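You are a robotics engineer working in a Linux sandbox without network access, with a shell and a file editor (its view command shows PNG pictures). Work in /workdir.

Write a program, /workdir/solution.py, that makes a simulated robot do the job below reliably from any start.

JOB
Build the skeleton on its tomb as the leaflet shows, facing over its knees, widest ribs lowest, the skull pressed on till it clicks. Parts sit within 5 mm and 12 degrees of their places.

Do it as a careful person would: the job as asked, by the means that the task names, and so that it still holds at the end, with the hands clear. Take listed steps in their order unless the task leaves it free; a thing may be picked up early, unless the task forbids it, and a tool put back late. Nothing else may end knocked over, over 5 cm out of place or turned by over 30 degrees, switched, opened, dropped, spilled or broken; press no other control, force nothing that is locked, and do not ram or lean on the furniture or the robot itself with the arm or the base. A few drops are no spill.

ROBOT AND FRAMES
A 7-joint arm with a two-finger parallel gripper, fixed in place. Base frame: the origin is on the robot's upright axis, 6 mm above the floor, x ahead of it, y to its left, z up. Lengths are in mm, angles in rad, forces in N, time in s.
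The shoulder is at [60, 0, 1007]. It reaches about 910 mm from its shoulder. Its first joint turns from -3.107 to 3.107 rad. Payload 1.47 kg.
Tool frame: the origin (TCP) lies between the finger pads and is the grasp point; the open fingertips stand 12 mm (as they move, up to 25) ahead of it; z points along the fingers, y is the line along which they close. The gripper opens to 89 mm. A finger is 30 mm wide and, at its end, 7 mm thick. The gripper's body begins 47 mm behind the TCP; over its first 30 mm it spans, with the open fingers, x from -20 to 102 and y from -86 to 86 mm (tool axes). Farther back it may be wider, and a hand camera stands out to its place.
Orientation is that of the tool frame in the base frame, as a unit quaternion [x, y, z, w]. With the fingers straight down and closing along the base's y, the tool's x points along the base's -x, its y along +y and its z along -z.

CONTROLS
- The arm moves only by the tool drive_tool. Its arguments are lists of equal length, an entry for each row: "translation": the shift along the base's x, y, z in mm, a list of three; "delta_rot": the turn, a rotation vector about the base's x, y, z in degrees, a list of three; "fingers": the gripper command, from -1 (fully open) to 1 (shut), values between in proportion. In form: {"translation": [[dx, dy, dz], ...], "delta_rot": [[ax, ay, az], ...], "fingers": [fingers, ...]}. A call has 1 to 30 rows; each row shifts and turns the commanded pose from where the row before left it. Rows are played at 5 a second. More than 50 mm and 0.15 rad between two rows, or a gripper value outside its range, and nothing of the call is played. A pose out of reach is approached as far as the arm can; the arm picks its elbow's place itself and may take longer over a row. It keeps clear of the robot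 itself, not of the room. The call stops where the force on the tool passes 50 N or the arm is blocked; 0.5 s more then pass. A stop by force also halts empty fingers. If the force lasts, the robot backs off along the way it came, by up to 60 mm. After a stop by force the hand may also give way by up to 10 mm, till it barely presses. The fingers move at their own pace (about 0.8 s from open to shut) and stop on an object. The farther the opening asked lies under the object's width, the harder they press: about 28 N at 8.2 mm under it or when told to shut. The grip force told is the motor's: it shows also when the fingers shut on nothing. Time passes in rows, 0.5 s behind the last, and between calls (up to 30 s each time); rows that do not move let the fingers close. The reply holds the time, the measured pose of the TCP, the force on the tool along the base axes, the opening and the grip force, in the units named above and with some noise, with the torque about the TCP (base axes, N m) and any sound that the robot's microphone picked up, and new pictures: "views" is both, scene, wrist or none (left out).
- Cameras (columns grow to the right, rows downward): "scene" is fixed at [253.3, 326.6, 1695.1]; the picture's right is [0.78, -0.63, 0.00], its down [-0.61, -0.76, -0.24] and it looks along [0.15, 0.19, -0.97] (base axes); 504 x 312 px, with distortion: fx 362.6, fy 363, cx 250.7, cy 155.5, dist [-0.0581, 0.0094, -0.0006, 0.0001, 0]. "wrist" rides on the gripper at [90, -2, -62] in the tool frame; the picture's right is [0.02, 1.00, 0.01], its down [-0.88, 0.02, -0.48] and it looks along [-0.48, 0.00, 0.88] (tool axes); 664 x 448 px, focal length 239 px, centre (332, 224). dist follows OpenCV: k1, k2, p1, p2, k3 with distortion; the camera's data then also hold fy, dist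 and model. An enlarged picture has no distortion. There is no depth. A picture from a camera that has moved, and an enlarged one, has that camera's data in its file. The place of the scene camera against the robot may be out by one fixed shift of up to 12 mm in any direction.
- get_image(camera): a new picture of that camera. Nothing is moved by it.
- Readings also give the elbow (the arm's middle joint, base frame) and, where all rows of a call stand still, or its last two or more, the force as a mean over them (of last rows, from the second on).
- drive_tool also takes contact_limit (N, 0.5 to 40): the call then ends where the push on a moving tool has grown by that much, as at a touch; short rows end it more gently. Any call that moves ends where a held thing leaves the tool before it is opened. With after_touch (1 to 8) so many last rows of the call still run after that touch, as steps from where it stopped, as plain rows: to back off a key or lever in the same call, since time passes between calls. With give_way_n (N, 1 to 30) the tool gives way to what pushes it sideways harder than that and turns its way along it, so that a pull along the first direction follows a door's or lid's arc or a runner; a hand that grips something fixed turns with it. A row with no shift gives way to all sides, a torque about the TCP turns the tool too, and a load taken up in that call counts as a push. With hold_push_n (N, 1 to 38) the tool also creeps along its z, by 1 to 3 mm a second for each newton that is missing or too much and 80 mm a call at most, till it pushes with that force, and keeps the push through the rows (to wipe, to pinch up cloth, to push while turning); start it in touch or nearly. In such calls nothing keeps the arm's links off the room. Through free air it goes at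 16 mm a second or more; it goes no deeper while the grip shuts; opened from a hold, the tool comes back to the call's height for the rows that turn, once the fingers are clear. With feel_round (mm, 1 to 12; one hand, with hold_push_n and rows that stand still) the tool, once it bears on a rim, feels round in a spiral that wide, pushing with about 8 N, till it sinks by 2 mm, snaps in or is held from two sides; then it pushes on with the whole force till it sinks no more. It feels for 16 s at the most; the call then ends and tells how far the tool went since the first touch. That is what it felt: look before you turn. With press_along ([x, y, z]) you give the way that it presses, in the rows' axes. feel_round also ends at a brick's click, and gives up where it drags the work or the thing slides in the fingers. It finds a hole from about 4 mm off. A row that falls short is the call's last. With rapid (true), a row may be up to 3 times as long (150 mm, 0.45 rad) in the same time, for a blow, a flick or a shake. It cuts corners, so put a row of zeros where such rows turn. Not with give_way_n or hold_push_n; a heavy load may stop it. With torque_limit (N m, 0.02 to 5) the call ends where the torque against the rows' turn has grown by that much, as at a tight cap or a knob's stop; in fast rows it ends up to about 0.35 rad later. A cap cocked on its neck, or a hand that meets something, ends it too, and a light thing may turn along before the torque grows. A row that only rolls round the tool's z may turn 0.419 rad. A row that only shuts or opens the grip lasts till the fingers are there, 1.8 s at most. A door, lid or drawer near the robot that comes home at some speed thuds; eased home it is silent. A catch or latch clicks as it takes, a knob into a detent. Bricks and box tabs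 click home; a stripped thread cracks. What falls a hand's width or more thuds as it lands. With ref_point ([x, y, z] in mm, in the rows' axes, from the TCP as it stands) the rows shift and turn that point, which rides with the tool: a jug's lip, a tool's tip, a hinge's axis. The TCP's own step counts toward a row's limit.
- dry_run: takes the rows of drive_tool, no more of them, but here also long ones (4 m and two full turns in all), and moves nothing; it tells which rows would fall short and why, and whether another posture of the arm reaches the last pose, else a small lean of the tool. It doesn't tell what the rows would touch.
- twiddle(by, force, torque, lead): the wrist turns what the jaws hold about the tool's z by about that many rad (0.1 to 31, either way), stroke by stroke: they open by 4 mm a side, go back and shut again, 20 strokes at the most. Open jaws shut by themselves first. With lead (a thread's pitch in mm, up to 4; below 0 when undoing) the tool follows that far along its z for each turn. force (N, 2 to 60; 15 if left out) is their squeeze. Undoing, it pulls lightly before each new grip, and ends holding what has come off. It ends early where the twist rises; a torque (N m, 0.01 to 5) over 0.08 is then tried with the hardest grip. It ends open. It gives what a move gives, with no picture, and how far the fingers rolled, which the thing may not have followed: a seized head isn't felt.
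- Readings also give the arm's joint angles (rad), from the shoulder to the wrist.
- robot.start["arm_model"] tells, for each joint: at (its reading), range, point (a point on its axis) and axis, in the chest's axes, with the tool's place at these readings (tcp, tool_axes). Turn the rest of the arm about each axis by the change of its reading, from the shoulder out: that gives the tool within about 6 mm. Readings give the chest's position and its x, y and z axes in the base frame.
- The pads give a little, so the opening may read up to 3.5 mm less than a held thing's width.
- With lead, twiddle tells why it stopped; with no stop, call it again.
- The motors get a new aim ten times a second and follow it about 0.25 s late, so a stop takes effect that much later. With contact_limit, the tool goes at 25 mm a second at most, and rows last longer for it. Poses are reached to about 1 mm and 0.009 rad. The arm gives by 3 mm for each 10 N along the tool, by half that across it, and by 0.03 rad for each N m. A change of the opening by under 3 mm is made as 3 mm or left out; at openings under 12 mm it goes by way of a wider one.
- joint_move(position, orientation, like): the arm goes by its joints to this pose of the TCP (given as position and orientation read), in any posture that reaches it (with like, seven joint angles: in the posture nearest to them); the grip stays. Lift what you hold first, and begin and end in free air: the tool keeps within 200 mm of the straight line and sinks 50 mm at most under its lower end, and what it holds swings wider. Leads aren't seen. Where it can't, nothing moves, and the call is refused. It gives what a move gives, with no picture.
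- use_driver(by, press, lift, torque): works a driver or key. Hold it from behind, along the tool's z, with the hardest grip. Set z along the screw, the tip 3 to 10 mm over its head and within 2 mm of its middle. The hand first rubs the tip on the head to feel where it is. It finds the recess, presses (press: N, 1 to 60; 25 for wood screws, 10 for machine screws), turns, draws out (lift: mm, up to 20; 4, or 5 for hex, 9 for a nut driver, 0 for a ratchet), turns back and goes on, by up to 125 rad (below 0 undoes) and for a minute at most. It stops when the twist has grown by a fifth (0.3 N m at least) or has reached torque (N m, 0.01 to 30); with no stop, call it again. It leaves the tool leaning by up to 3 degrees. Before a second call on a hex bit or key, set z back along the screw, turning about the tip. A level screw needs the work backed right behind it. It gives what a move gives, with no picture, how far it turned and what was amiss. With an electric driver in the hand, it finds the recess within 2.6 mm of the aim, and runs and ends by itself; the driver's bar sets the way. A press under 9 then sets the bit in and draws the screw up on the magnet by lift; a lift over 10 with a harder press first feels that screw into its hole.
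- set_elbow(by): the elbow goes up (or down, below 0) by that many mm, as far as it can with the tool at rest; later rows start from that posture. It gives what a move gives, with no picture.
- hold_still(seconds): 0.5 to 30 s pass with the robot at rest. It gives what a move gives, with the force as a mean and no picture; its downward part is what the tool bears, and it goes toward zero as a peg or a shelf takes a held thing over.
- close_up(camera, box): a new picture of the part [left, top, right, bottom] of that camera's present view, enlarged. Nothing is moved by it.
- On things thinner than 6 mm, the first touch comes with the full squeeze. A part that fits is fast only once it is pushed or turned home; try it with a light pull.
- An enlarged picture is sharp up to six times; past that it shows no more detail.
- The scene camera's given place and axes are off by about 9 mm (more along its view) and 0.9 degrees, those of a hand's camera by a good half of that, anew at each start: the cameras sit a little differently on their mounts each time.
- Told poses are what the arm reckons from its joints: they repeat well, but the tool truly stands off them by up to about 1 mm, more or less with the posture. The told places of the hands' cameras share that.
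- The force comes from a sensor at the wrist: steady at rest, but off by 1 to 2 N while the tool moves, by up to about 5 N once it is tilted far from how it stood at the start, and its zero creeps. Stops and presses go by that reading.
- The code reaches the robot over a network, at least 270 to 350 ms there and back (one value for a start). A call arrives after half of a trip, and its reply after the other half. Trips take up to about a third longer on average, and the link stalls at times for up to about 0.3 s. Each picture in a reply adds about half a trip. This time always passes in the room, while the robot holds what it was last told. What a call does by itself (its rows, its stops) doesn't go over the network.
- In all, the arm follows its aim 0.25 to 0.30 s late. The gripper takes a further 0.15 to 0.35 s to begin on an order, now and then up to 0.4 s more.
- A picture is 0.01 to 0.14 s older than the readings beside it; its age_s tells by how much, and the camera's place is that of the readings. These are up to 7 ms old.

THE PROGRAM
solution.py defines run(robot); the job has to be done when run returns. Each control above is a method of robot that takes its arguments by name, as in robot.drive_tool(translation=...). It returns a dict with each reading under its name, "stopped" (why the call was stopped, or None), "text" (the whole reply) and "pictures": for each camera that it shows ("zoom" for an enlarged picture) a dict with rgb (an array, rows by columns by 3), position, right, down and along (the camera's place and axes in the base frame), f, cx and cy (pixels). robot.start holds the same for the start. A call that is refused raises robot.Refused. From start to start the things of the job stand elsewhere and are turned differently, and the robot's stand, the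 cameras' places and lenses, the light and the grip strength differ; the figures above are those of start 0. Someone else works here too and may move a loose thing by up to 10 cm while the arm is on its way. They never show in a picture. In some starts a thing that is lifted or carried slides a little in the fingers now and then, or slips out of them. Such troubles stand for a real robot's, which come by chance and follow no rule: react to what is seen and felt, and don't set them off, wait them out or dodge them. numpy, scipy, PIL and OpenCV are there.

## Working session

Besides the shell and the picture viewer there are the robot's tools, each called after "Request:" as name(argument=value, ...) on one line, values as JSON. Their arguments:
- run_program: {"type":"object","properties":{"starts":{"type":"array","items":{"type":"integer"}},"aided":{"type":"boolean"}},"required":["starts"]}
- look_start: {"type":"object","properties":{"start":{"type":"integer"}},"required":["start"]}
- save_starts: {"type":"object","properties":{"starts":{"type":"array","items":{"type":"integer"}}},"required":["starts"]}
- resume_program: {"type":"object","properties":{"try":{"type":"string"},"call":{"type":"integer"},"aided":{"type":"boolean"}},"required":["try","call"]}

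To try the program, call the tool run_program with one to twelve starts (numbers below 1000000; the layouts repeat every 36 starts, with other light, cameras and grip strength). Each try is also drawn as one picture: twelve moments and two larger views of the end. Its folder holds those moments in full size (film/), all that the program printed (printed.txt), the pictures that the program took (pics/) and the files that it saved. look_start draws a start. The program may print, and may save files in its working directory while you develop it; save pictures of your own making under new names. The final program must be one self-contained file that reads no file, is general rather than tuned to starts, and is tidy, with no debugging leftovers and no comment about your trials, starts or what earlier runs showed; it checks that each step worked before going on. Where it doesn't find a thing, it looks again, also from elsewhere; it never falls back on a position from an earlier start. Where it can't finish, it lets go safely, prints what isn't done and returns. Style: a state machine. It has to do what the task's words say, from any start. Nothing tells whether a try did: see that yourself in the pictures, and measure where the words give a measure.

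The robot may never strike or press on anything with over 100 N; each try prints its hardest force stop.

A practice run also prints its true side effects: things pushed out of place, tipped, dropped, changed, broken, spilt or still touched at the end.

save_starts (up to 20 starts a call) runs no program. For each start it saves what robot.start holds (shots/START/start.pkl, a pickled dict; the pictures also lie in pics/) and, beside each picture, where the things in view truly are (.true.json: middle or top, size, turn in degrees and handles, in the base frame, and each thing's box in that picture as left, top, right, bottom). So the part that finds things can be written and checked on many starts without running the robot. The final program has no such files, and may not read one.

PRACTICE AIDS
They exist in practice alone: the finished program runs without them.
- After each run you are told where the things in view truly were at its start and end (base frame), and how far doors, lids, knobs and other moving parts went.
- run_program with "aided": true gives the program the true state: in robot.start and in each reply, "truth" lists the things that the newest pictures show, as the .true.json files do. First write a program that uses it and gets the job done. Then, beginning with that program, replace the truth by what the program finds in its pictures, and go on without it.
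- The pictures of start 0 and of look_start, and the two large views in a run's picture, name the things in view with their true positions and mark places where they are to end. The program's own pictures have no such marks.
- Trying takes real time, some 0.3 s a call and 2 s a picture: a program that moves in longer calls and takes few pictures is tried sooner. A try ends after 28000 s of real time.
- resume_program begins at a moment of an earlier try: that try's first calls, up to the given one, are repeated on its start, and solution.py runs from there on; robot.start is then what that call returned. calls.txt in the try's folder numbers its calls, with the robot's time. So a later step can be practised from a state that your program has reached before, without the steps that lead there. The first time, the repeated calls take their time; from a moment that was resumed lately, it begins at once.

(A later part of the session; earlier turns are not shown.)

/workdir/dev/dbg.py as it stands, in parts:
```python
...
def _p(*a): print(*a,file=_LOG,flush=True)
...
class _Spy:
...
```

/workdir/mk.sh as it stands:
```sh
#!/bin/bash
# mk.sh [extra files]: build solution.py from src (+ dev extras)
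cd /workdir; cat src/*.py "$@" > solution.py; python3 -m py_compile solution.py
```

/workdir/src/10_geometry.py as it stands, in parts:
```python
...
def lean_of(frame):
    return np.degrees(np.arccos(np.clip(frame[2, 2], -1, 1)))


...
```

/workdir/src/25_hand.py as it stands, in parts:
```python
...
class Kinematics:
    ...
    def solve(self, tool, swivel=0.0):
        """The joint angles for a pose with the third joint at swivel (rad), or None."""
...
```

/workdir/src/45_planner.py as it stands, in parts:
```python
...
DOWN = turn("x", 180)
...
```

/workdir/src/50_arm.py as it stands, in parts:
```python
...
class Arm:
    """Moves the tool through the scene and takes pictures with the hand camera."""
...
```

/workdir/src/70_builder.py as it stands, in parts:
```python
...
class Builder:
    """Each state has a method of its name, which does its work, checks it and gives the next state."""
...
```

```bash
cd /workdir && cat dev/dbg.py dev/p1.py dev/ed.py ov.py; cat dev/lib.py
```

```text
# ======== debug hooks
import pickle as _pk, time as _tm
np.set_printoptions(precision=1,suppress=True,linewidth=200)
_LOG=open('log.txt','w');_N=[0];_T=[0.];_S=[''];_C=[0]
def _p(*a): print(*a,file=_LOG,flush=True)
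def _draw(view,b,others):
    im=view.rgb[:,:,::-1].copy()
    s=outline(b,view,None if others is None else view.depths(others,norm(b.position-view.eye)))
    if len(s.pixels):
        o,t=find_edges(view,s,6);ok=(t*(np.abs(o)<(0.7+0.2*view.f/s.depth)[:,None])).max(1)
        for p,g in zip(s.pixels,ok): cv2.circle(im,tuple(np.round(p*8).astype(int)),7,(0,200,0) if g>.5 else (0,0,255),-1,cv2.LINE_AA,3)
    return im
_fit=fit
def fit(body,views,spread,reach,others=None,axes=np.eye(3),pivot=None):
    import sys
    r=_fit(body,views,spread,reach,others,axes,pivot);who=sys._getframe(1).f_code.co_name
    if who not in('recognise','find_box'):
        nm=getattr(body.shape,'name','tomb');_N[0]+=1
        _p(f'   fit#{_N[0]} {who} {nm} {r.score:.2f} d',np.round((r.position-body.position)@axes,2),'r',rotation_between(body.pose,r.pose)@axes,f's {r.scale:.4f}' if spread[6] else '')
        cv2.imwrite(f'f{_N[0]:03d}.jpg',np.hstack([cv2.resize(_draw(v,r,others),(664,448)) for v in views[:3]]))
        _pk.dump(dict(who=who,name=nm,pose=body.pose,scale=body.scale,out=r.pose,score=r.score,spread=spread,reach=reach,others=None if others is None else others.astype(np.float32),axes=axes,pivot=pivot,
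            views=[dict(jpg=cv2.imencode('.jpg',v.rgb,[1,97])[1],f=v.f,cx=v.centre[0]+.5,cy=v.centre[1]+.5,camera=v.camera,tool=v.tool,opening=v.opening) for v in views]),open(f'f{_N[0]:03d}.pkl','wb'))
    return r
_idf=Surveyor.identify
def _identify(self,spot,fallen):
    b=_idf(self,spot,fallen);_p('   spot',spot,b.shape.name,f'{b.score:.2f}',b.position,f'yaw {yaw_of(b.pose):.0f} lean {lean_of(b.pose):.0f}');return b
Surveyor.identify=_identify
def _wrap(name):
    f=getattr(Builder,name)
    def g(self):
        _p(f'[{_T[0]:.0f}s c{_C[0]}] {name.upper()} step {self.step}');t=_tm.process_time()
        try: r=f(self)
        except Exception as e: _p('  !!',repr(e));raise
        finally:
            if _tm.process_time()-t>4: _p(f'   cpu {_tm.process_time()-t:.1f}')
        if name=='choose' and r is State.APPROACH:
            p=self.plan;_p(f'   plan {p.bone.shape.name} w {p.grip.width:.1f} mid',p.grip.middle,f'lean {lean_of(p.bone.pose@p.grip.tool@DOWN):.0f}/{lean_of(p.goal.pose@p.grip.tool@DOWN):.0f} sw {p.pick_swivel}/{p.place_swivel} aside {p.aside:.0f} to {p.goal.step} cost {p.cost:.2f} x',p.grip.tool[:3,0])
        return r
    setattr(Builder,name,g)
for _s in State:
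    if _s is not State.DONE: _wrap(_s.name.lower())
_drv=Arm.drive
def _drive(self,*t,**k):
    ok=_drv(self,*t,**k)
    if not ok or not t or any(o in k for o in('contact_limit','hold_push_n')):
        _p('   drive',ok,'err',(self.tool-(t[-1] if t else self.aim))[:3,3],'F',self.force,f'op {self.opening}')
    return ok
Arm.drive=_drive
class _Spy:
    def __init__(s,r): s._r=r;s.start=r.start;s.Refused=r.Refused
    def __getattr__(s,n):
        f=getattr(s._r,n)
        def g(**k):
            r=f(**k);_C[0]+=1;_T[0]=r.get('time',_T[0])
            if r['stopped'] and "row's line" not in r['stopped']: _p('   STOP',r['stopped'])
            for key in r:
                if key not in('stopped','text','time','position','orientation','force','mean force','wrist_torque','opening','gripper_force','joint angles','elbow','chest position','chest axes','pictures','truth','taken') and 'joints allow' not in key and 'of its own' not in key: _p(f'   KEY c{_C[0]}',key,':',r[key])
            return r
        return g
_lr=Surveyor.look_round
def _look_round(self):
    V=_lr(self);_pk.dump(dict(views=[dict(jpg=cv2.imencode('.png',v.rgb)[1],f=v.f,cx=v.centre[0]+.5,cy=v.centre[1]+.5,camera=v.camera,tool=v.tool,opening=v.opening) for v in V]),open(f'round{self.rounds}.pkl','wb'));return V
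Surveyor.look_round=_look_round
_run=run
def run(robot):
    try: _run(_Spy(robot))
    finally: _p(f'END {_T[0]:.0f}s calls {_C[0]} cpu {_tm.process_time():.0f}')
# offline planning on the true layouts
from lib import *
N={'pelvis':PELVIS,'vertebra':VERTEBRA,'wide rib ring':WIDE_RIBS,'middle rib ring':MIDDLE_RIBS,'narrow rib ring':NARROW_RIBS,'shoulder bone':SHOULDERS,'skull':SKULL}
class R: Refused=KeyError
def make(s):
    r=R();r.start=pickle.load(open(f'/workdir/shots/{s}/start.pkl','rb'));B=Builder(r);S=B.scene;TT=truth(s);T={t['name']:t for t in TT}
    if 'stone tomb' not in T: return None
    t=T['stone tomb'];z=t['foot_top_z'][0];k=t['size'][2]/179;S.middle[2]=z
    S.tomb=Body(TOMB,standing([*t['centre'][:2],z],t['yaw']),k)
    def body(kind,t,zz):
        sk=kind.skin()*k;c=(sk.min(0)+sk.max(0))/2*[1,1,0]
        return Body(kind,standing([*t['centre'][:2],zz],t['yaw'])@pose(-c),k)
    S.loose=[body(N[t['name']],t,z) for t in TT if t['name'] in N]
    legs=[body(LEG,t,z+70*k) for t in TT if t['name']=='skeleton leg']
    if len(legs)<2: return None
    P=legs[0].pose.copy();P[:3,3]=(legs[0].position+legs[1].position)/2
    S.holder=Body(HOLDER,P@shift(0,44*k-2,-70*k),k)
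    S.loose+=[Body(kd,S.holder.pose@pose(np.array(p)*k)@(turn('x',3.3) if kd is LEG else turn('y',3.3)),k) for kd,p in zip((LEG,LEG,ARM,ARM),HOLDER_SOCKETS)]
    S.chart=Chart(S.middle,520,4.);P=S.points();S.inland=ndimage.distance_transform_edt(ndimage.binary_dilation(S.chart.hull(P),iterations=8))*4
    return B
if __name__=='__main__':
  for s in map(int,sys.argv[1:]):
    B=make(s)
    if not B: print(s,'incomplete');continue
    S=B.scene;out=[];t0=time.time()
    out.append(f'r{B.arm.model.reach(S.tomb.point(POST)):.0f}');B.surveyor.survey=lambda:0;first=B.survey();B.skull_home=True
    while B.step<12 and len(out)<20:
        st=B.step
        try:
            r=first if first is State.MOVE_TOMB else B.choose();first=None
            if r is State.MOVE_TOMB:
                a,b=Planner(B.arm,S,S.tomb).tomb_move();o=S.tomb.pose;S.tomb.pose=b@inv(a)@o;out.append(f'TOMB({distance(o,S.tomb.pose):.0f},{norm(rotation_between(a,b)):.0f},s{S.scale:.2f})');continue
            if r is State.NUDGE: b=B.candidates()[0];u,v=Planner(B.arm,S,b).nudge(b);b.pose=pose((v-u)[:3,3]*.8)@b.pose;out.append('NUDGE');continue
            if r is not State.APPROACH: out.append(r.name);raise Setback('')
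            p=B.plan
            if not p.goal.slide: p.bone.pose=p.goal.pose;out.append('ASIDE:'+p.bone.shape.name[:4]);continue
            S.loose.remove(p.bone);st=p.goal.step
            out.append(f'{lean_of(p.goal.pose@p.grip.tool@DOWN):.0f}/{tip_reach(p.grip.width)-p.grip.middle[2]:.0f}'+(f'/{p.cost:.0f}' if p.cost>3.5 else '')+('s' if p.pick_swivel or p.place_swivel else ''))
        except Setback as e: out.append('NOWAY' if 'way' in str(e) else str(e))
        S.placed[st]=inv(S.tomb.pose)@S.place(st).pose
    print(s,*out,f'{time.time()-t0:.0f}s',flush=True)
def sub(f,a,b):
    import glob;f=glob.glob(f'/workdir/src/{f}*')[0] if '/' not in f else f
    s=open(f).read();assert a in s,(f,a);open(f,'w').write(s.replace(a,b))
def span(f,a,b,new):
    import glob;f=glob.glob(f'/workdir/src/{f}*')[0] if '/' not in f else f
    s=open(f).read();i=s.index(a);j=s.index(b,i+1) if b else len(s);open(f,'w').write(s[:i]+new+s[j:])
import sys,cv2
from mont import mont
ims=[]
for n in sys.argv[4:]:
    im=cv2.imread(f'{sys.argv[1]}/f{int(n):03d}.jpg' if n.isdigit() else f'{sys.argv[1]}/{n}');ims+=[im[:,i:i+664] for i in range(0,im.shape[1],664)]
mont(ims,int(sys.argv[2]),'tmp/m.png',float(sys.argv[3]))
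import glob,pickle,sys,json,time
sys.path.insert(0,'/workdir');sys.path.insert(0,'/workdir/dev')
from mont import mont
import cal0
for _f in sorted(glob.glob('/workdir/src/*.py')): exec(compile(open(_f).read(),_f,'exec'))
np.set_printoptions(precision=2,suppress=True,linewidth=200)
def load_old(run):
    L=pickle.load(open(f'/workdir/runs/{run}/log.pkl','rb'))
    x=cal0.calibrate([l['pic'] for l in L if l['tag'] in('cal','mid')])[0]
    fix=pose(x[3:6],Rotation.from_rotvec(x[:3]/1000).as_matrix())
    told=lambda p:pose(p['position'],Rotation.from_matrix(np.array([p['right'],p['down'],p['along']]).T).as_matrix())
    M=np.mean([inv(pose(l['p'],l['R']))@told(l['pic']) for l in L if l['tag']=='cal'],0);M[:3,:3]=Rotation.from_matrix(M[:3,:3]).as_matrix()
    V=[]
    for l in L:
        w=l['pic']['rgb'].shape[1]>600;c=told(l['pic'])
        v=View(l['pic'],c@fix if w else c,c@inv(M) if w else pose(l['p'],l['R']),l.get('opening') or 88.8);v.tag=l['tag'];v.truth=l.get('truth');V.append(v)
    return V
def truth(s):
    T={}
    for c in('scene','wrist'):
        for t in json.load(open(f'/workdir/shots/{s}/pics/000_{c}.true.json'))['things']: T[(t['name'],tuple(t['centre']))]=t
    return list(T.values())
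def draw(view,bodies,k=1,others=None,text='',crop=False):
    im=cv2.resize(view.rgb[:,:,::-1],None,fx=k,fy=k,interpolation=cv2.INTER_CUBIC).copy();P=[]
    for b in bodies:
        s=outline(b,view,None if others is None else view.depths(others,norm(b.position-view.eye)))
        if not len(s.pixels): continue
        o,t=find_edges(view,s,6);ok=(t*(np.abs(o)<(0.7+0.2*view.f/s.depth)[:,None])).max(1)
        for p,g in zip(s.pixels,ok): cv2.circle(im,tuple(np.round(((p+.5)*k-.5)*8).astype(int)),7,(0,200,0) if g>.5 else (0,0,255),-1,cv2.LINE_AA,3)
        P.append(s.pixels*k)
    if crop and P:
        P=np.vstack(P);a=np.maximum(P.min(0)-25,0).astype(int);b=(P.max(0)+25).astype(int);im=im[a[1]:b[1],a[0]:b[0]].copy()
    cv2.putText(im,text,(5,15),0,.5,(0,0,255))
    return im
def ortho(view,T,half,res=8,grid=5):
    "picture of the plane z=0 of frame T with a mm grid"
    hx,hy=half if np.ndim(half) else (half,half)
    xs=np.arange(-hx,hx,1/res);ys=np.arange(hy,-hy,-1/res);X,Y=np.meshgrid(xs,ys)
    uv=view.project(apply(T,np.dstack([X,Y,0*X])))[0].astype(np.float32)
    im=cv2.remap(view.rgb[:,:,::-1].copy(),uv,None,cv2.INTER_CUBIC);ov=im.copy()
    for g in range(-200,200,grid):
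        c=(0,0,255) if g==0 else (255,0,0) if g%10==0 else (255,200,0)
        cv2.line(ov,(int((g+hx)*res),0),(int((g+hx)*res),9999),c);cv2.line(ov,(0,int((hy-g)*res)),(9999,int((hy-g)*res)),c)
    return cv2.addWeighted(im,.75,ov,.25,0)
def load_pic(f,fix=np.eye(4),opening=88.8):
    import os
    def rd(f):
        j=json.load(open(f.replace('.png','.json')));j['rgb']=cv2.imread(f)[:,:,::-1];return j
    j=rd(f);c=camera_pose(j)
    M=pose([90,-2,-62],Rotation.from_matrix(np.array([[0,1,0],[-.88,0,-.48],[-.48,0,.88]]).T).as_matrix())
    return View(j,c@fix,c@inv(M),opening)
KINDS={k.name:k for k,_ in STEPS};KINDS['tomb']=TOMB
def load_fit(f):
    d=pickle.load(open(f,'rb'));d['views']=[View(dict(rgb=cv2.imdecode(v['jpg'],1),f=v['f'],cx=v['cx'],cy=v['cy']),v['camera'],v['tool'],v['opening']) for v in d['views']]
    if 'name' in d: d['body']=Body(KINDS[d['name']],d['pose'],d['scale'])
    return d
```

```bash
cd /workdir && ./mk.sh dev/dbg.py && echo ok
```

```text
ok
```

Request:
run_program(starts=[0,3,5,8])

```text
start 0: the program ran to its end; ended at 729 s after 299 calls; force stops 0; side effects: none; picture: runs/019_start0/film.png
truly, at the start (base frame, mm): stone tomb middle [404.0, 500.0, 820.0], turned -55.0 degrees; pelvis middle [270.0, 467.0, 743.0], turned -118.0 degrees; vertebra middle [485.0, 615.0, 739.0], turned -90.0 degrees; vertebra middle [305.0, 521.0, 739.0], turned -53.0 degrees; wide rib ring middle [216.0, 669.0, 740.0], turned -150.0 degrees; middle rib ring middle [442.0, 313.0, 740.0], turned -125.0 degrees; narrow rib ring middle [564.0, 457.0, 740.0], turned 90.0 degrees; shoulder bone middle [506.0, 586.0, 740.0], turned 27.0 degrees; skeleton leg middle [248.0, 603.0, 777.0], turned -46.0 degrees; skeleton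 arm middle [315.0, 641.0, 826.0], turned -46.0 degrees; skeleton leg middle [280.0, 569.0, 777.0], turned -46.0 degrees; skeleton arm middle [346.0, 670.0, 826.0], turned -46.0 degrees; skull middle [337.0, 389.0, 756.0], turned 44.0 degrees
truly, at the end (base frame, mm): stone tomb middle [405.0, 500.0, 820.0], turned -55.0 degrees; pelvis middle [416.0, 508.0, 811.0], turned -55.0 degrees; vertebra middle [416.0, 508.0, 826.0], turned -55.0 degrees; vertebra middle [416.0, 508.0, 836.0], turned -55.0 degrees; wide rib ring middle [404.0, 500.0, 848.0], turned -55.0 degrees; middle rib ring middle [406.0, 501.0, 862.0], turned -55.0 degrees; narrow rib ring middle [407.0, 501.0, 875.0], turned -54.0 degrees; shoulder bone middle [416.0, 508.0, 888.0], turned -54.0 degrees; skeleton leg middle [356.0, 490.0, 777.0], turned -55.0 degrees; skeleton arm middle [447.0, 464.0, 919.0], turned -54.0 degrees; skeleton leg middle [379.0, 457.0, 777.0], turned -55.0 degrees; skeleton arm middle [384.0, 552.0, 919.0], turned 126.0 degrees; skull middle [413.0, 506.0, 918.0], turned -55.0 degrees; limb holder middle [317.0, 638.0, 767.0], turned -46.0 degrees; pumpkin knob middle [188.0, 754.0, 748.0], turned 111.0 degrees; battery candle middle [126.0, 826.0, 769.0], turned 120.0 degrees
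All bones are on the tomb and the skull has clicked.

start 3: the program ran to its end; ended at 1335 s after 437 calls; force stops 0; side effects: none; picture: runs/019_start3/film.png
truly, at the start (base frame, mm): stone tomb middle [284.0, 417.0, 825.0], turned -58.0 degrees; pelvis middle [408.0, 513.0, 746.0], turned -96.0 degrees; vertebra middle [477.0, 409.0, 742.0], turned -109.0 degrees; vertebra middle [299.0, 252.0, 742.0], turned 137.0 degrees; wide rib ring middle [528.0, 339.0, 743.0], turned 163.0 degrees; middle rib ring middle [359.0, 538.0, 743.0], turned 35.0 degrees; narrow rib ring middle [180.0, 327.0, 743.0], turned 127.0 degrees; shoulder bone middle [399.0, 283.0, 743.0], turned 172.0 degrees; skeleton leg middle [189.0, 527.0, 781.0], turned -34.0 degrees; skeleton arm middle [249.0, 580.0, 831.0], turned -34.0 degrees; skeleton leg middle [229.0, 501.0, 781.0], turned -34.0 degrees; skeleton arm middle [273.0, 616.0, 831.0], turned -34.0 degrees; skull middle [138.0, 437.0, 759.0], turned -166.0 degrees
truly, at the end (base frame, mm): stone tomb middle [284.0, 417.0, 825.0], turned -58.0 degrees; pelvis middle [408.0, 513.0, 746.0], turned -96.0 degrees; vertebra middle [477.0, 409.0, 742.0], turned -109.0 degrees; vertebra middle [299.0, 252.0, 742.0], turned 137.0 degrees; wide rib ring middle [528.0, 339.0, 743.0], turned 163.0 degrees; middle rib ring middle [359.0, 538.0, 743.0], turned 35.0 degrees; narrow rib ring middle [180.0, 327.0, 743.0], turned 127.0 degrees; shoulder bone middle [399.0, 283.0, 743.0], turned 172.0 degrees; skeleton leg middle [189.0, 527.0, 781.0], turned -34.0 degrees; skeleton arm middle [249.0, 580.0, 831.0], turned -34.0 degrees; skeleton leg middle [229.0, 501.0, 781.0], turned -34.0 degrees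; skeleton arm middle [273.0, 616.0, 831.0], turned -34.0 degrees; skull middle [138.0, 437.0, 759.0], turned -166.0 degrees
SURVEY: the arm was stopped on its way
SURVEY: it found no way there; nothing moved
SURVEY: the arm was stopped on its way
SURVEY: it found no way there; nothing moved
SURVEY: the arm was stopped on its way
SURVEY: the arm was stopped on its way
SURVEY: the arm was stopped on its way
SURVEY: the arm was stopped on its way
SURVEY: it found no way there; nothing moved
SURVEY: the arm was stopped on its way
Not done: leg, leg, pelvis, vertebra, vertebra, wide ribs, middle ribs, narrow ribs, shoulder bone, skull, arm, arm, the skull's click

start 5: the program ran to its end; ended at 761 s after 304 calls; force stops 0; side effects: none; picture: runs/019_start5/film.png
truly, at the start (base frame, mm): stone tomb middle [510.0, 379.0, 829.0], turned 101.0 degrees; pelvis middle [272.0, 305.0, 750.0], turned 58.0 degrees; vertebra middle [466.0, 214.0, 746.0], turned -34.0 degrees; vertebra middle [464.0, 498.0, 746.0], turned 94.0 degrees; wide rib ring middle [186.0, 595.0, 747.0], turned 150.0 degrees; middle rib ring middle [310.0, 242.0, 747.0], turned -44.0 degrees; narrow rib ring middle [537.0, 271.0, 747.0], turned 5.0 degrees; shoulder bone middle [349.0, 323.0, 747.0], turned -35.0 degrees; skeleton leg middle [240.0, 464.0, 785.0], turned -38.0 degrees; skeleton arm middle [303.0, 512.0, 836.0], turned -38.0 degrees; skeleton leg middle [277.0, 435.0, 785.0], turned -38.0 degrees; skeleton arm middle [331.0, 547.0, 836.0], turned -38.0 degrees; skull middle [161.0, 437.0, 763.0], turned -74.0 degrees; limb holder middle [306.0, 510.0, 775.0], turned -38.0 degrees; pumpkin knob middle [287.0, 629.0, 755.0], turned 170.0 degrees; battery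 candle middle [190.0, 667.0, 777.0], turned 145.0 degrees
truly, at the end (base frame, mm): stone tomb middle [510.0, 379.0, 829.0], turned 101.0 degrees; pelvis middle [497.0, 376.0, 820.0], turned -79.0 degrees; vertebra middle [497.0, 376.0, 836.0], turned 11.0 degrees; vertebra middle [497.0, 376.0, 846.0], turned -79.0 degrees; wide rib ring middle [510.0, 379.0, 859.0], turned 101.0 degrees; middle rib ring middle [509.0, 378.0, 873.0], turned 101.0 degrees; narrow rib ring middle [507.0, 378.0, 887.0], turned 101.0 degrees; shoulder bone middle [496.0, 376.0, 900.0], turned -79.0 degrees; skeleton leg middle [560.0, 367.0, 785.0], turned 101.0 degrees; skeleton arm middle [507.0, 321.0, 933.0], turned -79.0 degrees; skeleton leg middle [552.0, 408.0, 785.0], turned 101.0 degrees; skeleton arm middle [486.0, 431.0, 933.0], turned 101.0 degrees; skull middle [499.0, 377.0, 931.0], turned 101.0 degrees; skeleton leaflet middle [589.0, 596.0, 883.0], turned -49.0 degrees
All bones are on the tomb and the skull has clicked.

start 8: the program ran to its end; ended at 498 s after 215 calls; force stops 0; side effects: bones pelvis is still touched; picture: runs/019_start8/film.png
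truly, at the start (base frame, mm): stone tomb middle [351.0, 459.0, 834.0], turned -135.0 degrees; pelvis middle [432.0, 181.0, 758.0], turned 113.0 degrees; vertebra middle [476.0, 225.0, 754.0], turned 11.0 degrees; vertebra middle [447.0, 245.0, 754.0], turned -65.0 degrees; wide rib ring middle [314.0, 246.0, 755.0], turned 67.0 degrees; middle rib ring middle [403.0, 318.0, 755.0], turned -14.0 degrees; narrow rib ring middle [186.0, 410.0, 755.0], turned -136.0 degrees; shoulder bone middle [501.0, 413.0, 755.0], turned 55.0 degrees; skeleton leg middle [237.0, 524.0, 791.0], turned -20.0 degrees; skeleton arm middle [280.0, 587.0, 840.0], turned -20.0 degrees; skeleton leg middle [281.0, 509.0, 791.0], turned -20.0 degrees; skeleton arm middle [295.0, 627.0, 840.0], turned -20.0 degrees; skull middle [99.0, 565.0, 771.0], turned -17.0 degrees; limb holder middle [284.0, 585.0, 782.0], turned -20.0 degrees; pumpkin knob middle [213.0, 635.0, 763.0], turned 122.0 degrees; battery candle middle [144.0, 720.0, 783.0], turned 90.0 degrees
truly, at the end (base frame, mm): stone tomb middle [381.0, 430.0, 834.0], turned -134.0 degrees; pelvis middle [415.0, 243.0, 1029.0], turned 111.0 degrees; vertebra middle [476.0, 225.0, 754.0], turned 11.0 degrees; vertebra middle [447.0, 245.0, 754.0], turned -65.0 degrees; wide rib ring middle [314.0, 246.0, 755.0], turned 67.0 degrees; middle rib ring middle [403.0, 318.0, 755.0], turned -14.0 degrees; narrow rib ring middle [186.0, 410.0, 755.0], turned -136.0 degrees; shoulder bone middle [501.0, 413.0, 755.0], turned 55.0 degrees; skeleton leg middle [363.0, 475.0, 792.0], turned -134.0 degrees; skeleton arm middle [280.0, 587.0, 840.0], turned -20.0 degrees; skeleton leg middle [335.0, 447.0, 792.0], turned -134.0 degrees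; skeleton arm middle [295.0, 627.0, 840.0], turned -20.0 degrees; skull middle [99.0, 565.0, 771.0], turned -17.0 degrees
truly, parts that move: light switch rocker turns from -7 (shut) to 7 (open) degrees: 7 at the start, 7 to 7 on the way, 7 at the end
MOVE_TOMB: the tomb is no longer where it was
APPROACH: the pelvis is no longer as it was
CARRY: it found no way there; nothing moved
RECOVER: it found no way there; nothing moved
RECOVER: it found no way there; nothing moved
RECOVER: it found no way there; nothing moved
RECOVER: it found no way there; nothing moved
RECOVER: it found no way there; nothing moved
RECOVER: it found no way there; nothing moved
RECOVER: it found no way there; nothing moved
RECOVER: it found no way there; nothing moved
Not done: pelvis, vertebra, vertebra, wide ribs, middle ribs, narrow ribs, shoulder bone, skull, arm, arm, the skull's click
GIVE_UP: it found no way there; nothing moved
```

```bash
cd /workdir && head -60 runs/019_start3/log.txt | cut -c1-330; echo; cat runs/019_start8/log.txt | cut -c1-260 | head -120
```

```text
[0s c0] SURVEY step 0
   fit#1 find_tomb tomb 0.79 d [ 0.2 -0.   0.3] r [0.  0.  0.1] s 0.9932
   fit#2 find_holder leg 0.80 d [ 0.4 -0.6 -0.2] r [-0.8 -5.9 -0.5] 
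   fit#3 find_holder leg 0.91 d [-0.4  0.1 -0.1] r [ 2.9 -1.7  0.1] 
   fit#4 find_holder arm 0.92 d [ 0.2 -0.1  0. ] r [1.7 1.9 0.1] 
   fit#5 find_holder arm 0.93 d [0.3 0.1 0. ] r [1.9 2.2 0.1] 
   KEY c39 out of reach, approached as far as the arm can : row 20 (row 20: the arm would meet the robot's body; short by 12.0 mm and 0.035 rad)
   drive False err [26.6 53.7 -6.1] F [-0.2  0.4  0.3] op 88.9
  !! Setback('the arm was stopped on its way')
   cpu 10.8
[104s c39] RECOVER step 0
   drive True err [ 0.2  0.2 -0.1] F [-0.2  0.4  0.3] op 88.9
   drive True err [ 0.2  0.2 -0.1] F [-0.2  0.4  0.3] op 88.9
   KEY c42 out of reach, approached as far as the arm can : row 2 (row 2: the arm would meet the robot's body; short by 6.0 mm and 0.0 rad)
   drive False err [ -3.9   7.  -31. ] F [-0.1  0.4  0.5] op 88.9
[109s c42] SURVEY step 0
   fit#6 find_tomb tomb 0.80 d [ 0.4 -0.3  0. ] r [ 0.  0. -0.] 
  !! Refused('it found no way there; nothing moved')
[167s c68] RECOVER step 0
   drive True err [-1.3 -0.3 -0.8] F [-0.3  0.4  0.2] op 88.9
   drive True err [-1.3 -0.3 -0.8] F [-0.3  0.5  0.2] op 88.9
[174s c71] SURVEY step 0
   fit#7 find_tomb tomb 0.76 d [ 0.5 -0.3  0. ] r [ 0.   0.  -0.1] 
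   spot [134.9 441.8 736. ] skull 0.88 [139.1 435.1 735.6] yaw -166 lean 0
   spot [ 66.9 753.8 736. ] narrow ribs 0.20 [ 80.8 751.2 736. ] yaw -91 lean 0
   spot [410.9 509.8 736. ] pelvis 0.80 [409.4 513.3 735.4] yaw 84 lean 0
   spot [478.9 409.8 736. ] vertebra 1.00 [478.1 409.6 746.2] yaw 161 lean 180
   spot [402.9 281.8 736. ] shoulder bone 0.88 [400.1 283.4 748.2] yaw 172 lean 180
   spot [174.9 325.8 736. ] narrow ribs 0.88 [171.5 321.4 735.7] yaw 127 lean 0
   KEY c158 out of reach, approached as far as the arm can : row 17 (row 17: the arm would meet the robot's body; short by 6.0 mm and 0.017 rad)
   drive False err [  3.1 -42.2  32.7] F [0.7 0.8 0.3] op 88.9
  !! Setback('the arm was stopped on its way')
   cpu 134.9
[533s c158] RECOVER step 0
   drive True err [ 0.  -0.1  0. ] F [0.6 0.7 0.1] op 88.9
   drive True err [ 0.  -0.1  0. ] F [0.6 0.7 0.1] op 88.9
[539s c161] SURVEY step 0
   fit#8 find_tomb tomb 0.87 d [0.  0.2 0. ] r [0. 0. 0.] 
  !! Refused('it found no way there; nothing moved')
[624s c192] RECOVER step 0
   drive True err [-0.2 -0.1 -0.5] F [0.1 0.9 0.3] op 88.9
   drive True err [-0.2 -0.1 -0.5] F [0.1 1.  0.3] op 88.9
[630s c195] SURVEY step 0
   fit#9 find_tomb tomb 0.84 d [ 0.3 -0.4  0. ] r [ 0.  0. -0.] 
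   KEY c220 out of reach, approached as far as the arm can : row 12 (row 12: the arm would meet the robot's body; short by 4.0 mm and 0.017 rad)
   drive False err [ 19.7 -38.8  31. ] F [0.6 0.8 0.4] op 88.9
  !! Setback('the arm was stopped on its way')
[696s c220] RECOVER step 0
   drive True err [ 0.  -0.1  0.1] F [0.6 0.8 0.3] op 88.9
   drive True err [ 0.  -0.1  0.1] F [0.6 0.8 0.3] op 88.9
[702s c223] SURVEY step 0
   fit#10 find_tomb tomb 0.79 d [ 0.3 -0.2  0. ] r [0.  0.  0.1] 
   spot [ 70.9 749.8 736. ] middle ribs 0.18 [ 55.2 747.  736.1] yaw 113 lean 0
   KEY c261 out of reach, approached as far as the arm can : row 16 (row 16: the arm would meet the robot's body; short by 6.0 mm and 0.017 rad)
   drive False err [  1.5 -40.9  30.5] F [ 0.9  0.8 -0.1] op 88.9
  !! Setback('the arm was stopped on its way')
   cpu 14.5
[826s c261] RECOVER step 0
   drive True err [ 0.1 -0.1  0. ] F [ 0.8  0.7 -0.1] op 88.9
   drive True err [ 0.1 -0.1  0. ] F [ 0.8  0.8 -0. ] op 88.9

[0s c0] SURVEY step 0
   fit#1 find_tomb tomb 0.88 d [-0.1  0.1  0.7] r [0. 0. 0.] s 0.9542
   fit#2 find_holder arm 0.87 d [-1.1  1.   0.3] r [1.2 2.9 0. ] 
   fit#3 find_holder arm 0.22 d [-3.8 -0.4 -0.4] r [ 7.   0.4 -8.5] 
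   fit#4 find_holder arm 0.22 d [-4.5  1.6 -0. ] r [ 2.2  4.6 -2.1] 
   fit#5 find_holder leg 0.88 d [-0.9  0.8  0.5] r [ 2.3 -5.4 -0.7] 
   fit#6 find_holder leg 0.91 d [-0.4  0.3  0.1] r [4.  1.7 0.1] 
   fit#7 find_holder arm 0.83 d [0.6 0.  0.2] r [ 0.6  3.  -0.4] 
   spot [ 93.8 568.7 748.9] skull 0.89 [ 99.9 567.5 749. ] yaw -17 lean 0
   spot [145.8 720.7 748.9] narrow ribs 0.27 [137.3 728.2 748.9] yaw 39 lean 0
   spot [189.8 404.7 748.9] narrow ribs 0.85 [193.9 401.9 749. ] yaw -135 lean 0
   spot [501.8 412.7 748.9] shoulder bone 0.98 [501.8 413.4 749. ] yaw 55 lean 0
   spot [405.8 328.7 748.9] middle ribs 0.89 [406.7 329.5 749. ] yaw -14 lean 0
   spot [301.8 248.7 748.9] wide ribs 0.92 [301.7 250.8 749. ] yaw 67 lean 0
   spot [433.8 172.7 748.9] pelvis 0.85 [432.1 180.5 748.9] yaw 113 lean 0
   spot [473.8 224.7 748.9] vertebra 0.87 [476.3 224.7 748.9] yaw 11 lean 0
   spot [445.8 244.7 748.9] vertebra 0.79 [447.2 244.8 748.9] yaw 115 lean 0
   cpu 22.8
[163s c63] MOVE_TOMB step 0
   fit#8 measure_tomb tomb 0.94 d [-0.1  0.1  0. ] r [ 0.   0.  -0.1] 
   drive True err [ 0.1  0.3 -0.6] F [ 0.5 -0.4 -0.3] op 30.0
   drive True err [-0.3 -0.1 -0.6] F [-0.7 -1.8 -0.2] op 6.8
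   drive True err [ 0.9 -0.3  3.9] F [ 0.  -0.6 -1.4] op 29.6
   fit#9 measure_tomb tomb 0.27 d [-1.4  1.7  0. ] r [0.  0.  0.1] 
  !! Setback('the tomb is no longer where it was')
[196s c76] RECOVER step 0
   drive True err [-0.   0.2 -0.5] F [ 0.5  0.  -0.1] op 29.6
   drive True err [-0.   0.2 -0.5] F [ 0.6 -0.  -0.1] op 40.3
[203s c79] SURVEY step 0
   fit#10 find_tomb tomb 0.95 d [0.2 0.  0. ] r [0.  0.  0.1] 
[256s c101] CHOOSE step 0
   plan leg w 10.9 mid [ 0.   0.  21.1] lean 6/0 sw 0.0/0.0 aside 15 to 0 cost 3.05 x [0. 1. 0.]
[256s c101] APPROACH step 0
   fit#11 measure_loose leg 0.88 d [-0.4  0.2 -0. ] r [-0.1  0.9  0.6] 
[264s c103] GRIP step 0
   drive True err [ 0.5 -0.8 -0.1] F [ 0.7 -0.4 -0.4] op 21.7
   drive True err [ 0.5 -0.7  0. ] F [ 0.7 -0.3 -0.3] op 10.6
[272s c106] CARRY step 0
[278s c107] INSERT step 0
   fit#12 measure_hold leg 0.91 d [-0.2  0.4  0.7] r [ 2.4 -0.9 -0.2] 
   fit#13 measure_hold leg 0.97 d [-0.3  0.1  0.7] r [ 4.7 -1.  -0.1] 
   fit#14 measure_tomb tomb 0.78 d [-0.3 -0.3  0. ] r [ 0.   0.  -0.1] 
   drive True err [ 0.  -0.3 -0.3] F [ 0.6 -0.2 -0.4] op 10.6
   drive True err [ 0.4 -0.   0.3] F [ 0.9 -0.1  0.6] op 10.6
[287s c114] RELEASE step 0
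   drive True err [ 0.4 -0.   0.3] F [ 0.9 -0.1  0.2] op 17.5
   fit#15 release leg 0.96 d [0.1 0.2 0.3] r [-2.3 -2.  -0. ] 
[292s c117] CHOOSE step 1
   plan leg w 10.9 mid [ 0.   0.  19.4] lean 9/5 sw 0.0/0.0 aside 15 to 1 cost 1.40 x [0.  1.  0.1]
[292s c117] APPROACH step 1
   fit#16 measure_loose leg 0.96 d [-0.  -0.2  0. ] r [ 0.3  0.3 -0.1] 
[300s c121] GRIP step 1
   drive True err [-0.1 -0.2  0.1] F [ 1.  -0.1  0.1] op 21.7
   drive True err [-0.1 -0.1  0.2] F [ 0.9 -0.1  0.2] op 10.6
[308s c124] CARRY step 1
[314s c125] INSERT step 1
   fit#17 measure_hold leg 0.96 d [-0.1  0.4  0.2] r [-3.1 -0.4 -0.5] 
   fit#18 measure_hold leg 0.96 d [-0.1  0.4  0.2] r [-3.1 -0.4 -0.5] 
   fit#19 measure_tomb tomb 0.87 d [-0.1  0.2  0. ] r [0.  0.  0.1] 
   drive True err [-0.1 -0.1 -0.4] F [ 0.5 -0.1 -0.3] op 10.6
   drive True err [ 0.2  0.  -0. ] F [0.9 0.2 0.5] op 10.6
[324s c132] RELEASE step 1
   drive True err [ 0.2  0.  -0. ] F [0.7 0.3 0.1] op 17.5
   fit#20 release leg 0.92 d [0.1 0.  0.8] r [-2.2 -2.2 -0. ] 
[329s c135] CHOOSE step 2
   plan pelvis w 19.7 mid [-9.   0.  14.7] lean 40/40 sw 0.0/0.0 aside 41 to 2 cost 1.81 x [-0.8  0.   0.6]
[329s c135] APPROACH step 2
   fit#21 measure_loose pelvis 0.00 d [0. 0. 0.] r [0. 0. 0.] 
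  !! Setback('the pelvis is no longer as it was')
[337s c139] RECOVER step 2
   drive True err [ 0.2 -0.1 -0.2] F [ 0.7  0.1 -0.2] op 30.8
   drive True err [ 0.2 -0.1 -0.2] F [ 0.7  0.1 -0.2] op 41.4
[344s c142] SURVEY step 2
   fit#22 find_tomb tomb 0.87 d [-0.   0.1  0. ] r [ 0.  0. -0.] 
   spot [413.8 244.7 748.9] pelvis 0.85 [414.6 244.4 749.2] yaw 112 lean 0
   cpu 6.9
[420s c171] CHOOSE step 2
   plan pelvis w 53.2 mid [ 0.   0.  15.9] lean 35/35 sw 0.0/0.0 aside 24 to 2 cost 2.68 x [ 0.  -0.8  0.6]
[420s c171] APPROACH step 2
   fit#23 measure_loose pelvis 0.91 d [-0.2 -0.6  0.1] r [ 0.   0.  -0.1] 
[438s c174] GRIP step 2
   drive True err [-0.5 -0.2  0.8] F [ 1.2 -0.1 -0. ] op 63.8
   drive True err [-0.4 -0.3  0.5] F [ 1.2 -0.1 -0.2] op 55.1
[446s c177] CARRY step 2
  !! Refused('it found no way there; nothing moved')
[448s c178] RECOVER step 2
   drive True err [-0.7  0.1  0.6] F [ 1.1 -0.2 -0.5] op 55.1
  !! Refused('it found no way there; nothing moved')
[453s c181] RECOVER step 2
   drive True err [-0.5 -0.6 -0.1] F [ 1.2 -0.  -0.6] op 55.1
  !! Refused('it found no way there; nothing moved')
[459s c184] RECOVER step 2
   drive True err [-1.   0.3  0.3] F [ 1.2 -0.3 -0.6] op 55.1
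  !! Refused('it found no way there; nothing moved')
[465s c187] RECOVER step 2
   drive True err [-0.7 -0.3  0.3] F [ 0.8 -0.5 -0.4] op 55.1
  !! Refused('it found no way there; nothing moved')
[470s c190] RECOVER step 2
   drive True err [-0.2  0.6  0.1] F [ 1.2 -0.5 -0.5] op 55.1
  !! Refused('it found no way there; nothing moved')
[476s c193] RECOVER step 2
   drive True err [-0.8 -0.3  0.3] F [ 1.2 -0.5 -0.3] op 55.1
  !! Refused('it found no way there; nothing moved')
[481s c196] RECOVER step 2
   drive True err [-0.5 -0.5  0.1] F [ 1.1 -0.2 -0.6] op 55.1
  !! Refused('it found no way there; nothing moved')
[487s c199] RECOVER step 2
   drive True err [-0.5 -0.2  0.6] F [ 0.9 -0.2 -0.4] op 55.1
  !! Refused('it found no way there; nothing moved')
[492s c202] GIVE_UP step 2
   drive True err [-0.8 -0.1  0.3] F [ 1.2 -0.3 -0.6] op 55.1
  !! Refused('it found no way there; nothing moved')
END 498s calls 205 cpu 39
```

```bash
cd /workdir && ls runs/019_start3 | head -50; sed -n 30,45p runs/019_start3/calls.txt | cut -c1-400; sed -n 62,80p runs/019_start8/calls.txt | cut -c1-300
```

```text
calls.txt
f001.jpg
f001.pkl
f002.jpg
f002.pkl
f003.jpg
f003.pkl
f004.jpg
f004.pkl
f005.jpg
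f005.pkl
f006.jpg
f006.pkl
f007.jpg
f007.pkl
f008.jpg
f008.pkl
f009.jpg
f009.pkl
f010.jpg
f010.pkl
f011.jpg
f011.pkl
f012.jpg
f012.pkl
f013.jpg
f013.pkl
f014.jpg
f014.pkl
film
film.png
log.txt
pics
printed.txt
round1.pkl
round10.pkl
round2.pkl
round3.pkl
round4.pkl
round5.pkl
round6.pkl
round7.pkl
round8.pkl
round9.pkl
solution.py
30 77.4 s drive_tool
31 77.8 s close_up
32 79.5 s drive_tool
33 81.7 s joint_move
34 83.6 s drive_tool
35 83.9 s close_up
36 90.0 s drive_tool
37 94.7 s drive_tool
38 95.1 s close_up
39 104.2 s drive_tool
40 105.8 s drive_tool
41 107.9 s drive_tool
42 109.2 s drive_tool
43 114.4 s drive_tool
44 119.3 s drive_tool
45 119.7 s get_image
62 163.3 s close_up
63 163.9 s close_up
64 172.0 s drive_tool
65 172.4 s close_up
66 176.2 s drive_tool
67 179.1 s drive_tool
68 180.5 s drive_tool
69 181.9 s drive_tool
70 183.3 s drive_tool
71 184.8 s drive_tool
72 188.0 s drive_tool
73 190.0 s drive_tool
74 193.3 s drive_tool
75 195.9 s drive_tool
76 196.2 s close_up
77 198.1 s drive_tool
78 200.8 s drive_tool
79 203.0 s drive_tool
80 205.2 s drive_tool
```

View /workdir/runs/019_start3/film.png

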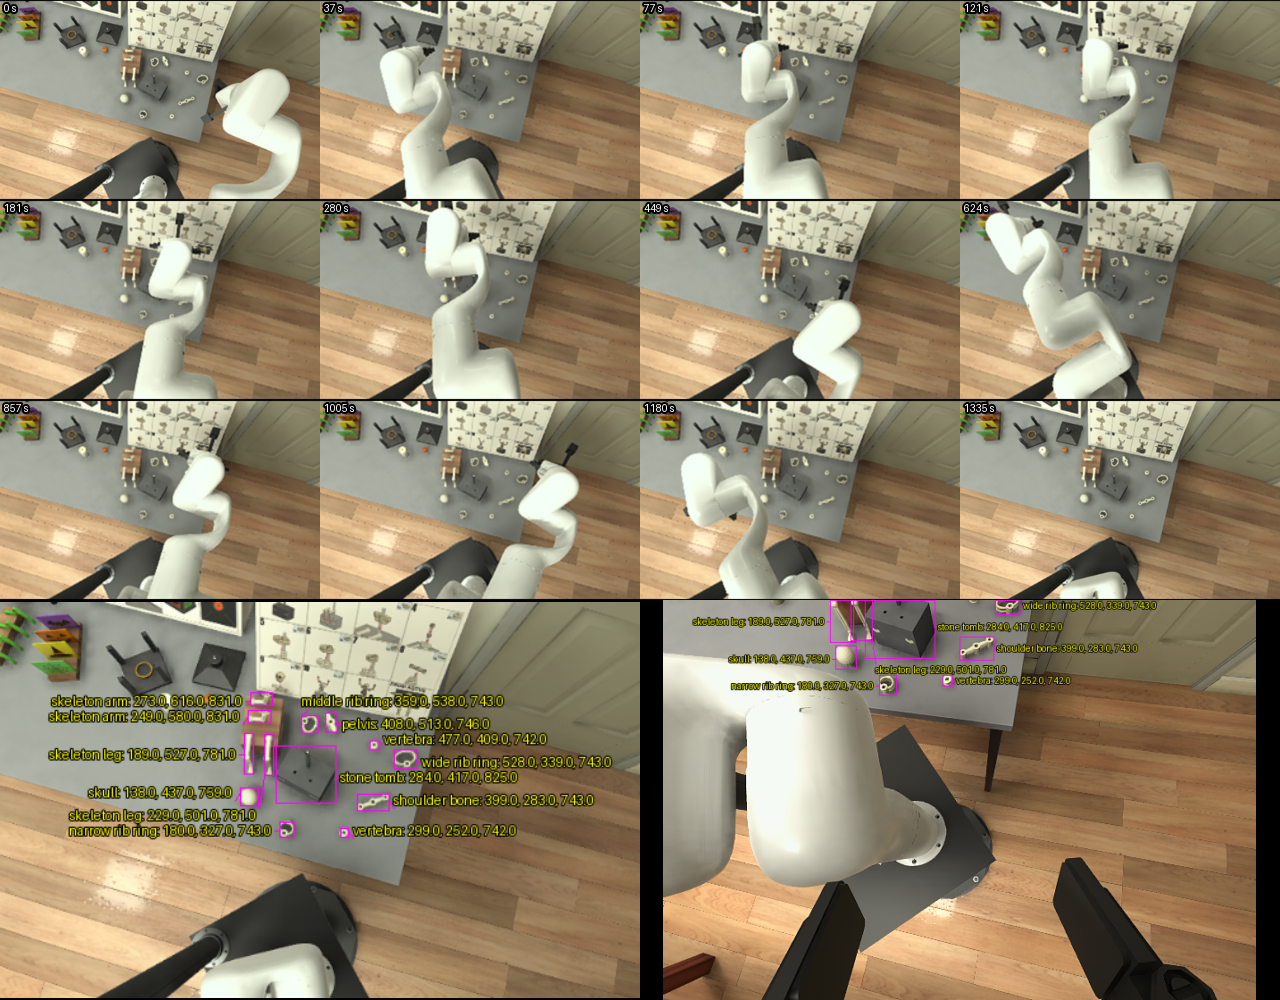

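```bash
cd /workdir && cat >> dev/dbg.py <<'EOF'
_trv=Arm.travel
def _travel(self,target,*a,**k):
    j0=self.joints.copy();p0=self.tool[:3,3].copy()
    try: _trv(self,target,*a,**k)
    finally:
        with np.printoptions(precision=2):
            _p('     travel',p0.round(),'->',target[:3,3].round(),f'lean {lean_of(target@DOWN):.0f}',a,'want',self.model.solve(target,*a[:1]),'got',self.joints,f'c{_C[0]}')
EOF
python3 - <<'EOF'
import pickle,numpy as np
s=pickle.load(open('/workdir/shots/3/start.pkl','rb'))
for k,v in s['arm_model'].items(): print(k,np.round(v,3).tolist())
print(s['text'][:1500])
EOF
grep -h "joints allow\|of its own" -r runs/*/printed.txt runs/*/log.txt | sort | uniq -c | sort -rn | head -5 | cut -c1-400
```

```text
at [1.377, -0.364, -0.778, 1.99, -0.255, 1.42, -2.469]
range [[-3.054, 3.054], [-2.025, 2.059], [-3.054, 3.054], [-0.052, 3.159], [-3.054, 3.054], [-1.658, 3.107], [-3.054, 3.054]]
point [[60.0, 0.0, 0.0], [60.0, 0.0, 0.0], [39.9, -102.2, 273.9], [82.8, -75.0, 287.2], [368.9, 127.3, 310.4], [368.9, 127.3, 310.4], [428.5, 174.7, 213.6]]
axis [[0.0, 0.0, 1.0], [-0.981, 0.193, 0.0], [-0.068, -0.349, 0.935], [-0.573, 0.781, 0.25], [0.774, 0.615, -0.149], [-0.622, 0.783, -0.0], [0.002, 0.001, -1.0]]
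      7 joints allow a turn about the tool's z of: [6.109, 0.0]
      4 joints allow a turn about the tool's z of: [4.712, -2.269]
      3 joints allow a turn about the tool's z of: [2.967, -3.84]
      2 joints allow a turn about the tool's z of: [3.142, -4.189]
      1 {'stopped': None, 'time': 3.0, 'position': [420.0, 330.7, 1049.1], 'orientation': [-0.343, 0.939, 0.002, -0.003], 'force': [-0.5, -0.4, -0.3], 'wrist_torque': [0.06, -0.06, -0.01], 'opening': 88.8, 'gripper_force': 0.0, 'joint angles': [2.573, -0.628, -1.433, 1.724, -0.614, 1.529, -2.641], 'elbow': [228.0, -46.0, 1248.0], "joints allow a turn about the tool's z of": [6.109, -0.698], 'chestTraceback (most recent call last):
  File "<stdin>", line 3, in <module>
    return _wrapfunc(a, 'round', decimals=decimals, out=out)
    return _wrapit(obj, method, *args, **kwds)
    result = getattr(arr, method)(*args, **kwds)
numpy._core._exceptions._UFuncOutputCastingError: Cannot cast ufunc 'multiply' output from dtype('float64') to dtype('bool') with casting rule 'same_kind'
```

```bash
cd /workdir && cat >> dev/dbg.py <<'EOF'
Arm.travel=_travel
EOF
cat > dev/x1.py <<'EOF'

def run(robot):
    B=Builder(_Spy(robot));B.PATIENCE=3;B.run()
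EOF
./mk.sh dev/dbg.py dev/x1.py
```

```text
(no output)
```

Request:
run_program(starts=[3])

```text
start 3: the program ran to its end; ended at 1741 s after 608 calls; force stops 0; side effects: none; picture: runs/020_start3/film.png
truly, at the start (base frame, mm): stone tomb middle [284.0, 417.0, 825.0], turned -58.0 degrees; pelvis middle [408.0, 513.0, 746.0], turned -96.0 degrees; vertebra middle [477.0, 409.0, 742.0], turned -109.0 degrees; vertebra middle [299.0, 252.0, 742.0], turned 137.0 degrees; wide rib ring middle [528.0, 339.0, 743.0], turned 163.0 degrees; middle rib ring middle [359.0, 538.0, 743.0], turned 35.0 degrees; narrow rib ring middle [180.0, 327.0, 743.0], turned 127.0 degrees; shoulder bone middle [399.0, 283.0, 743.0], turned 172.0 degrees; skeleton leg middle [189.0, 527.0, 781.0], turned -34.0 degrees; skeleton arm middle [249.0, 580.0, 831.0], turned -34.0 degrees; skeleton leg middle [229.0, 501.0, 781.0], turned -34.0 degrees; skeleton arm middle [273.0, 616.0, 831.0], turned -34.0 degrees; skull middle [138.0, 437.0, 759.0], turned -166.0 degrees
truly, at the end (base frame, mm): stone tomb middle [284.0, 417.0, 825.0], turned -58.0 degrees; pelvis middle [296.0, 424.0, 816.0], turned 121.0 degrees; wide rib ring middle [280.0, 412.0, 836.0], turned -58.0 degrees; middle rib ring middle [359.0, 538.0, 743.0], turned 35.0 degrees; narrow rib ring middle [180.0, 327.0, 743.0], turned 127.0 degrees; shoulder bone middle [399.0, 283.0, 743.0], turned 172.0 degrees; skeleton leg middle [233.0, 410.0, 781.0], turned -58.0 degrees; skeleton arm middle [249.0, 580.0, 831.0], turned -34.0 degrees; skeleton leg middle [255.0, 375.0, 781.0], turned -58.0 degrees; skeleton arm middle [273.0, 616.0, 831.0], turned -34.0 degrees; skull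 middle [138.0, 437.0, 759.0], turned -166.0 degrees; battery candle middle [68.0, 749.0, 770.0], turned 79.0 degrees; lantern frame middle [51.0, 872.0, 779.0], turned -95.0 degrees; green pane middle [-141.0, 970.0, 778.0], turned -25.0 degrees; pumpkin knob middle [164.0, 719.0, 750.0], turned -177.0 degrees; yellow pane middle [-121.0, 1013.0, 778.0], turned -25.0 degrees
RELEASE: the wide ribs is not seen in its place
SURVEY: the arm was stopped on its way
SURVEY: it found no way there; nothing moved
Not done: wide ribs, middle ribs, narrow ribs, shoulder bone, skull, arm, arm, the skull's click
```

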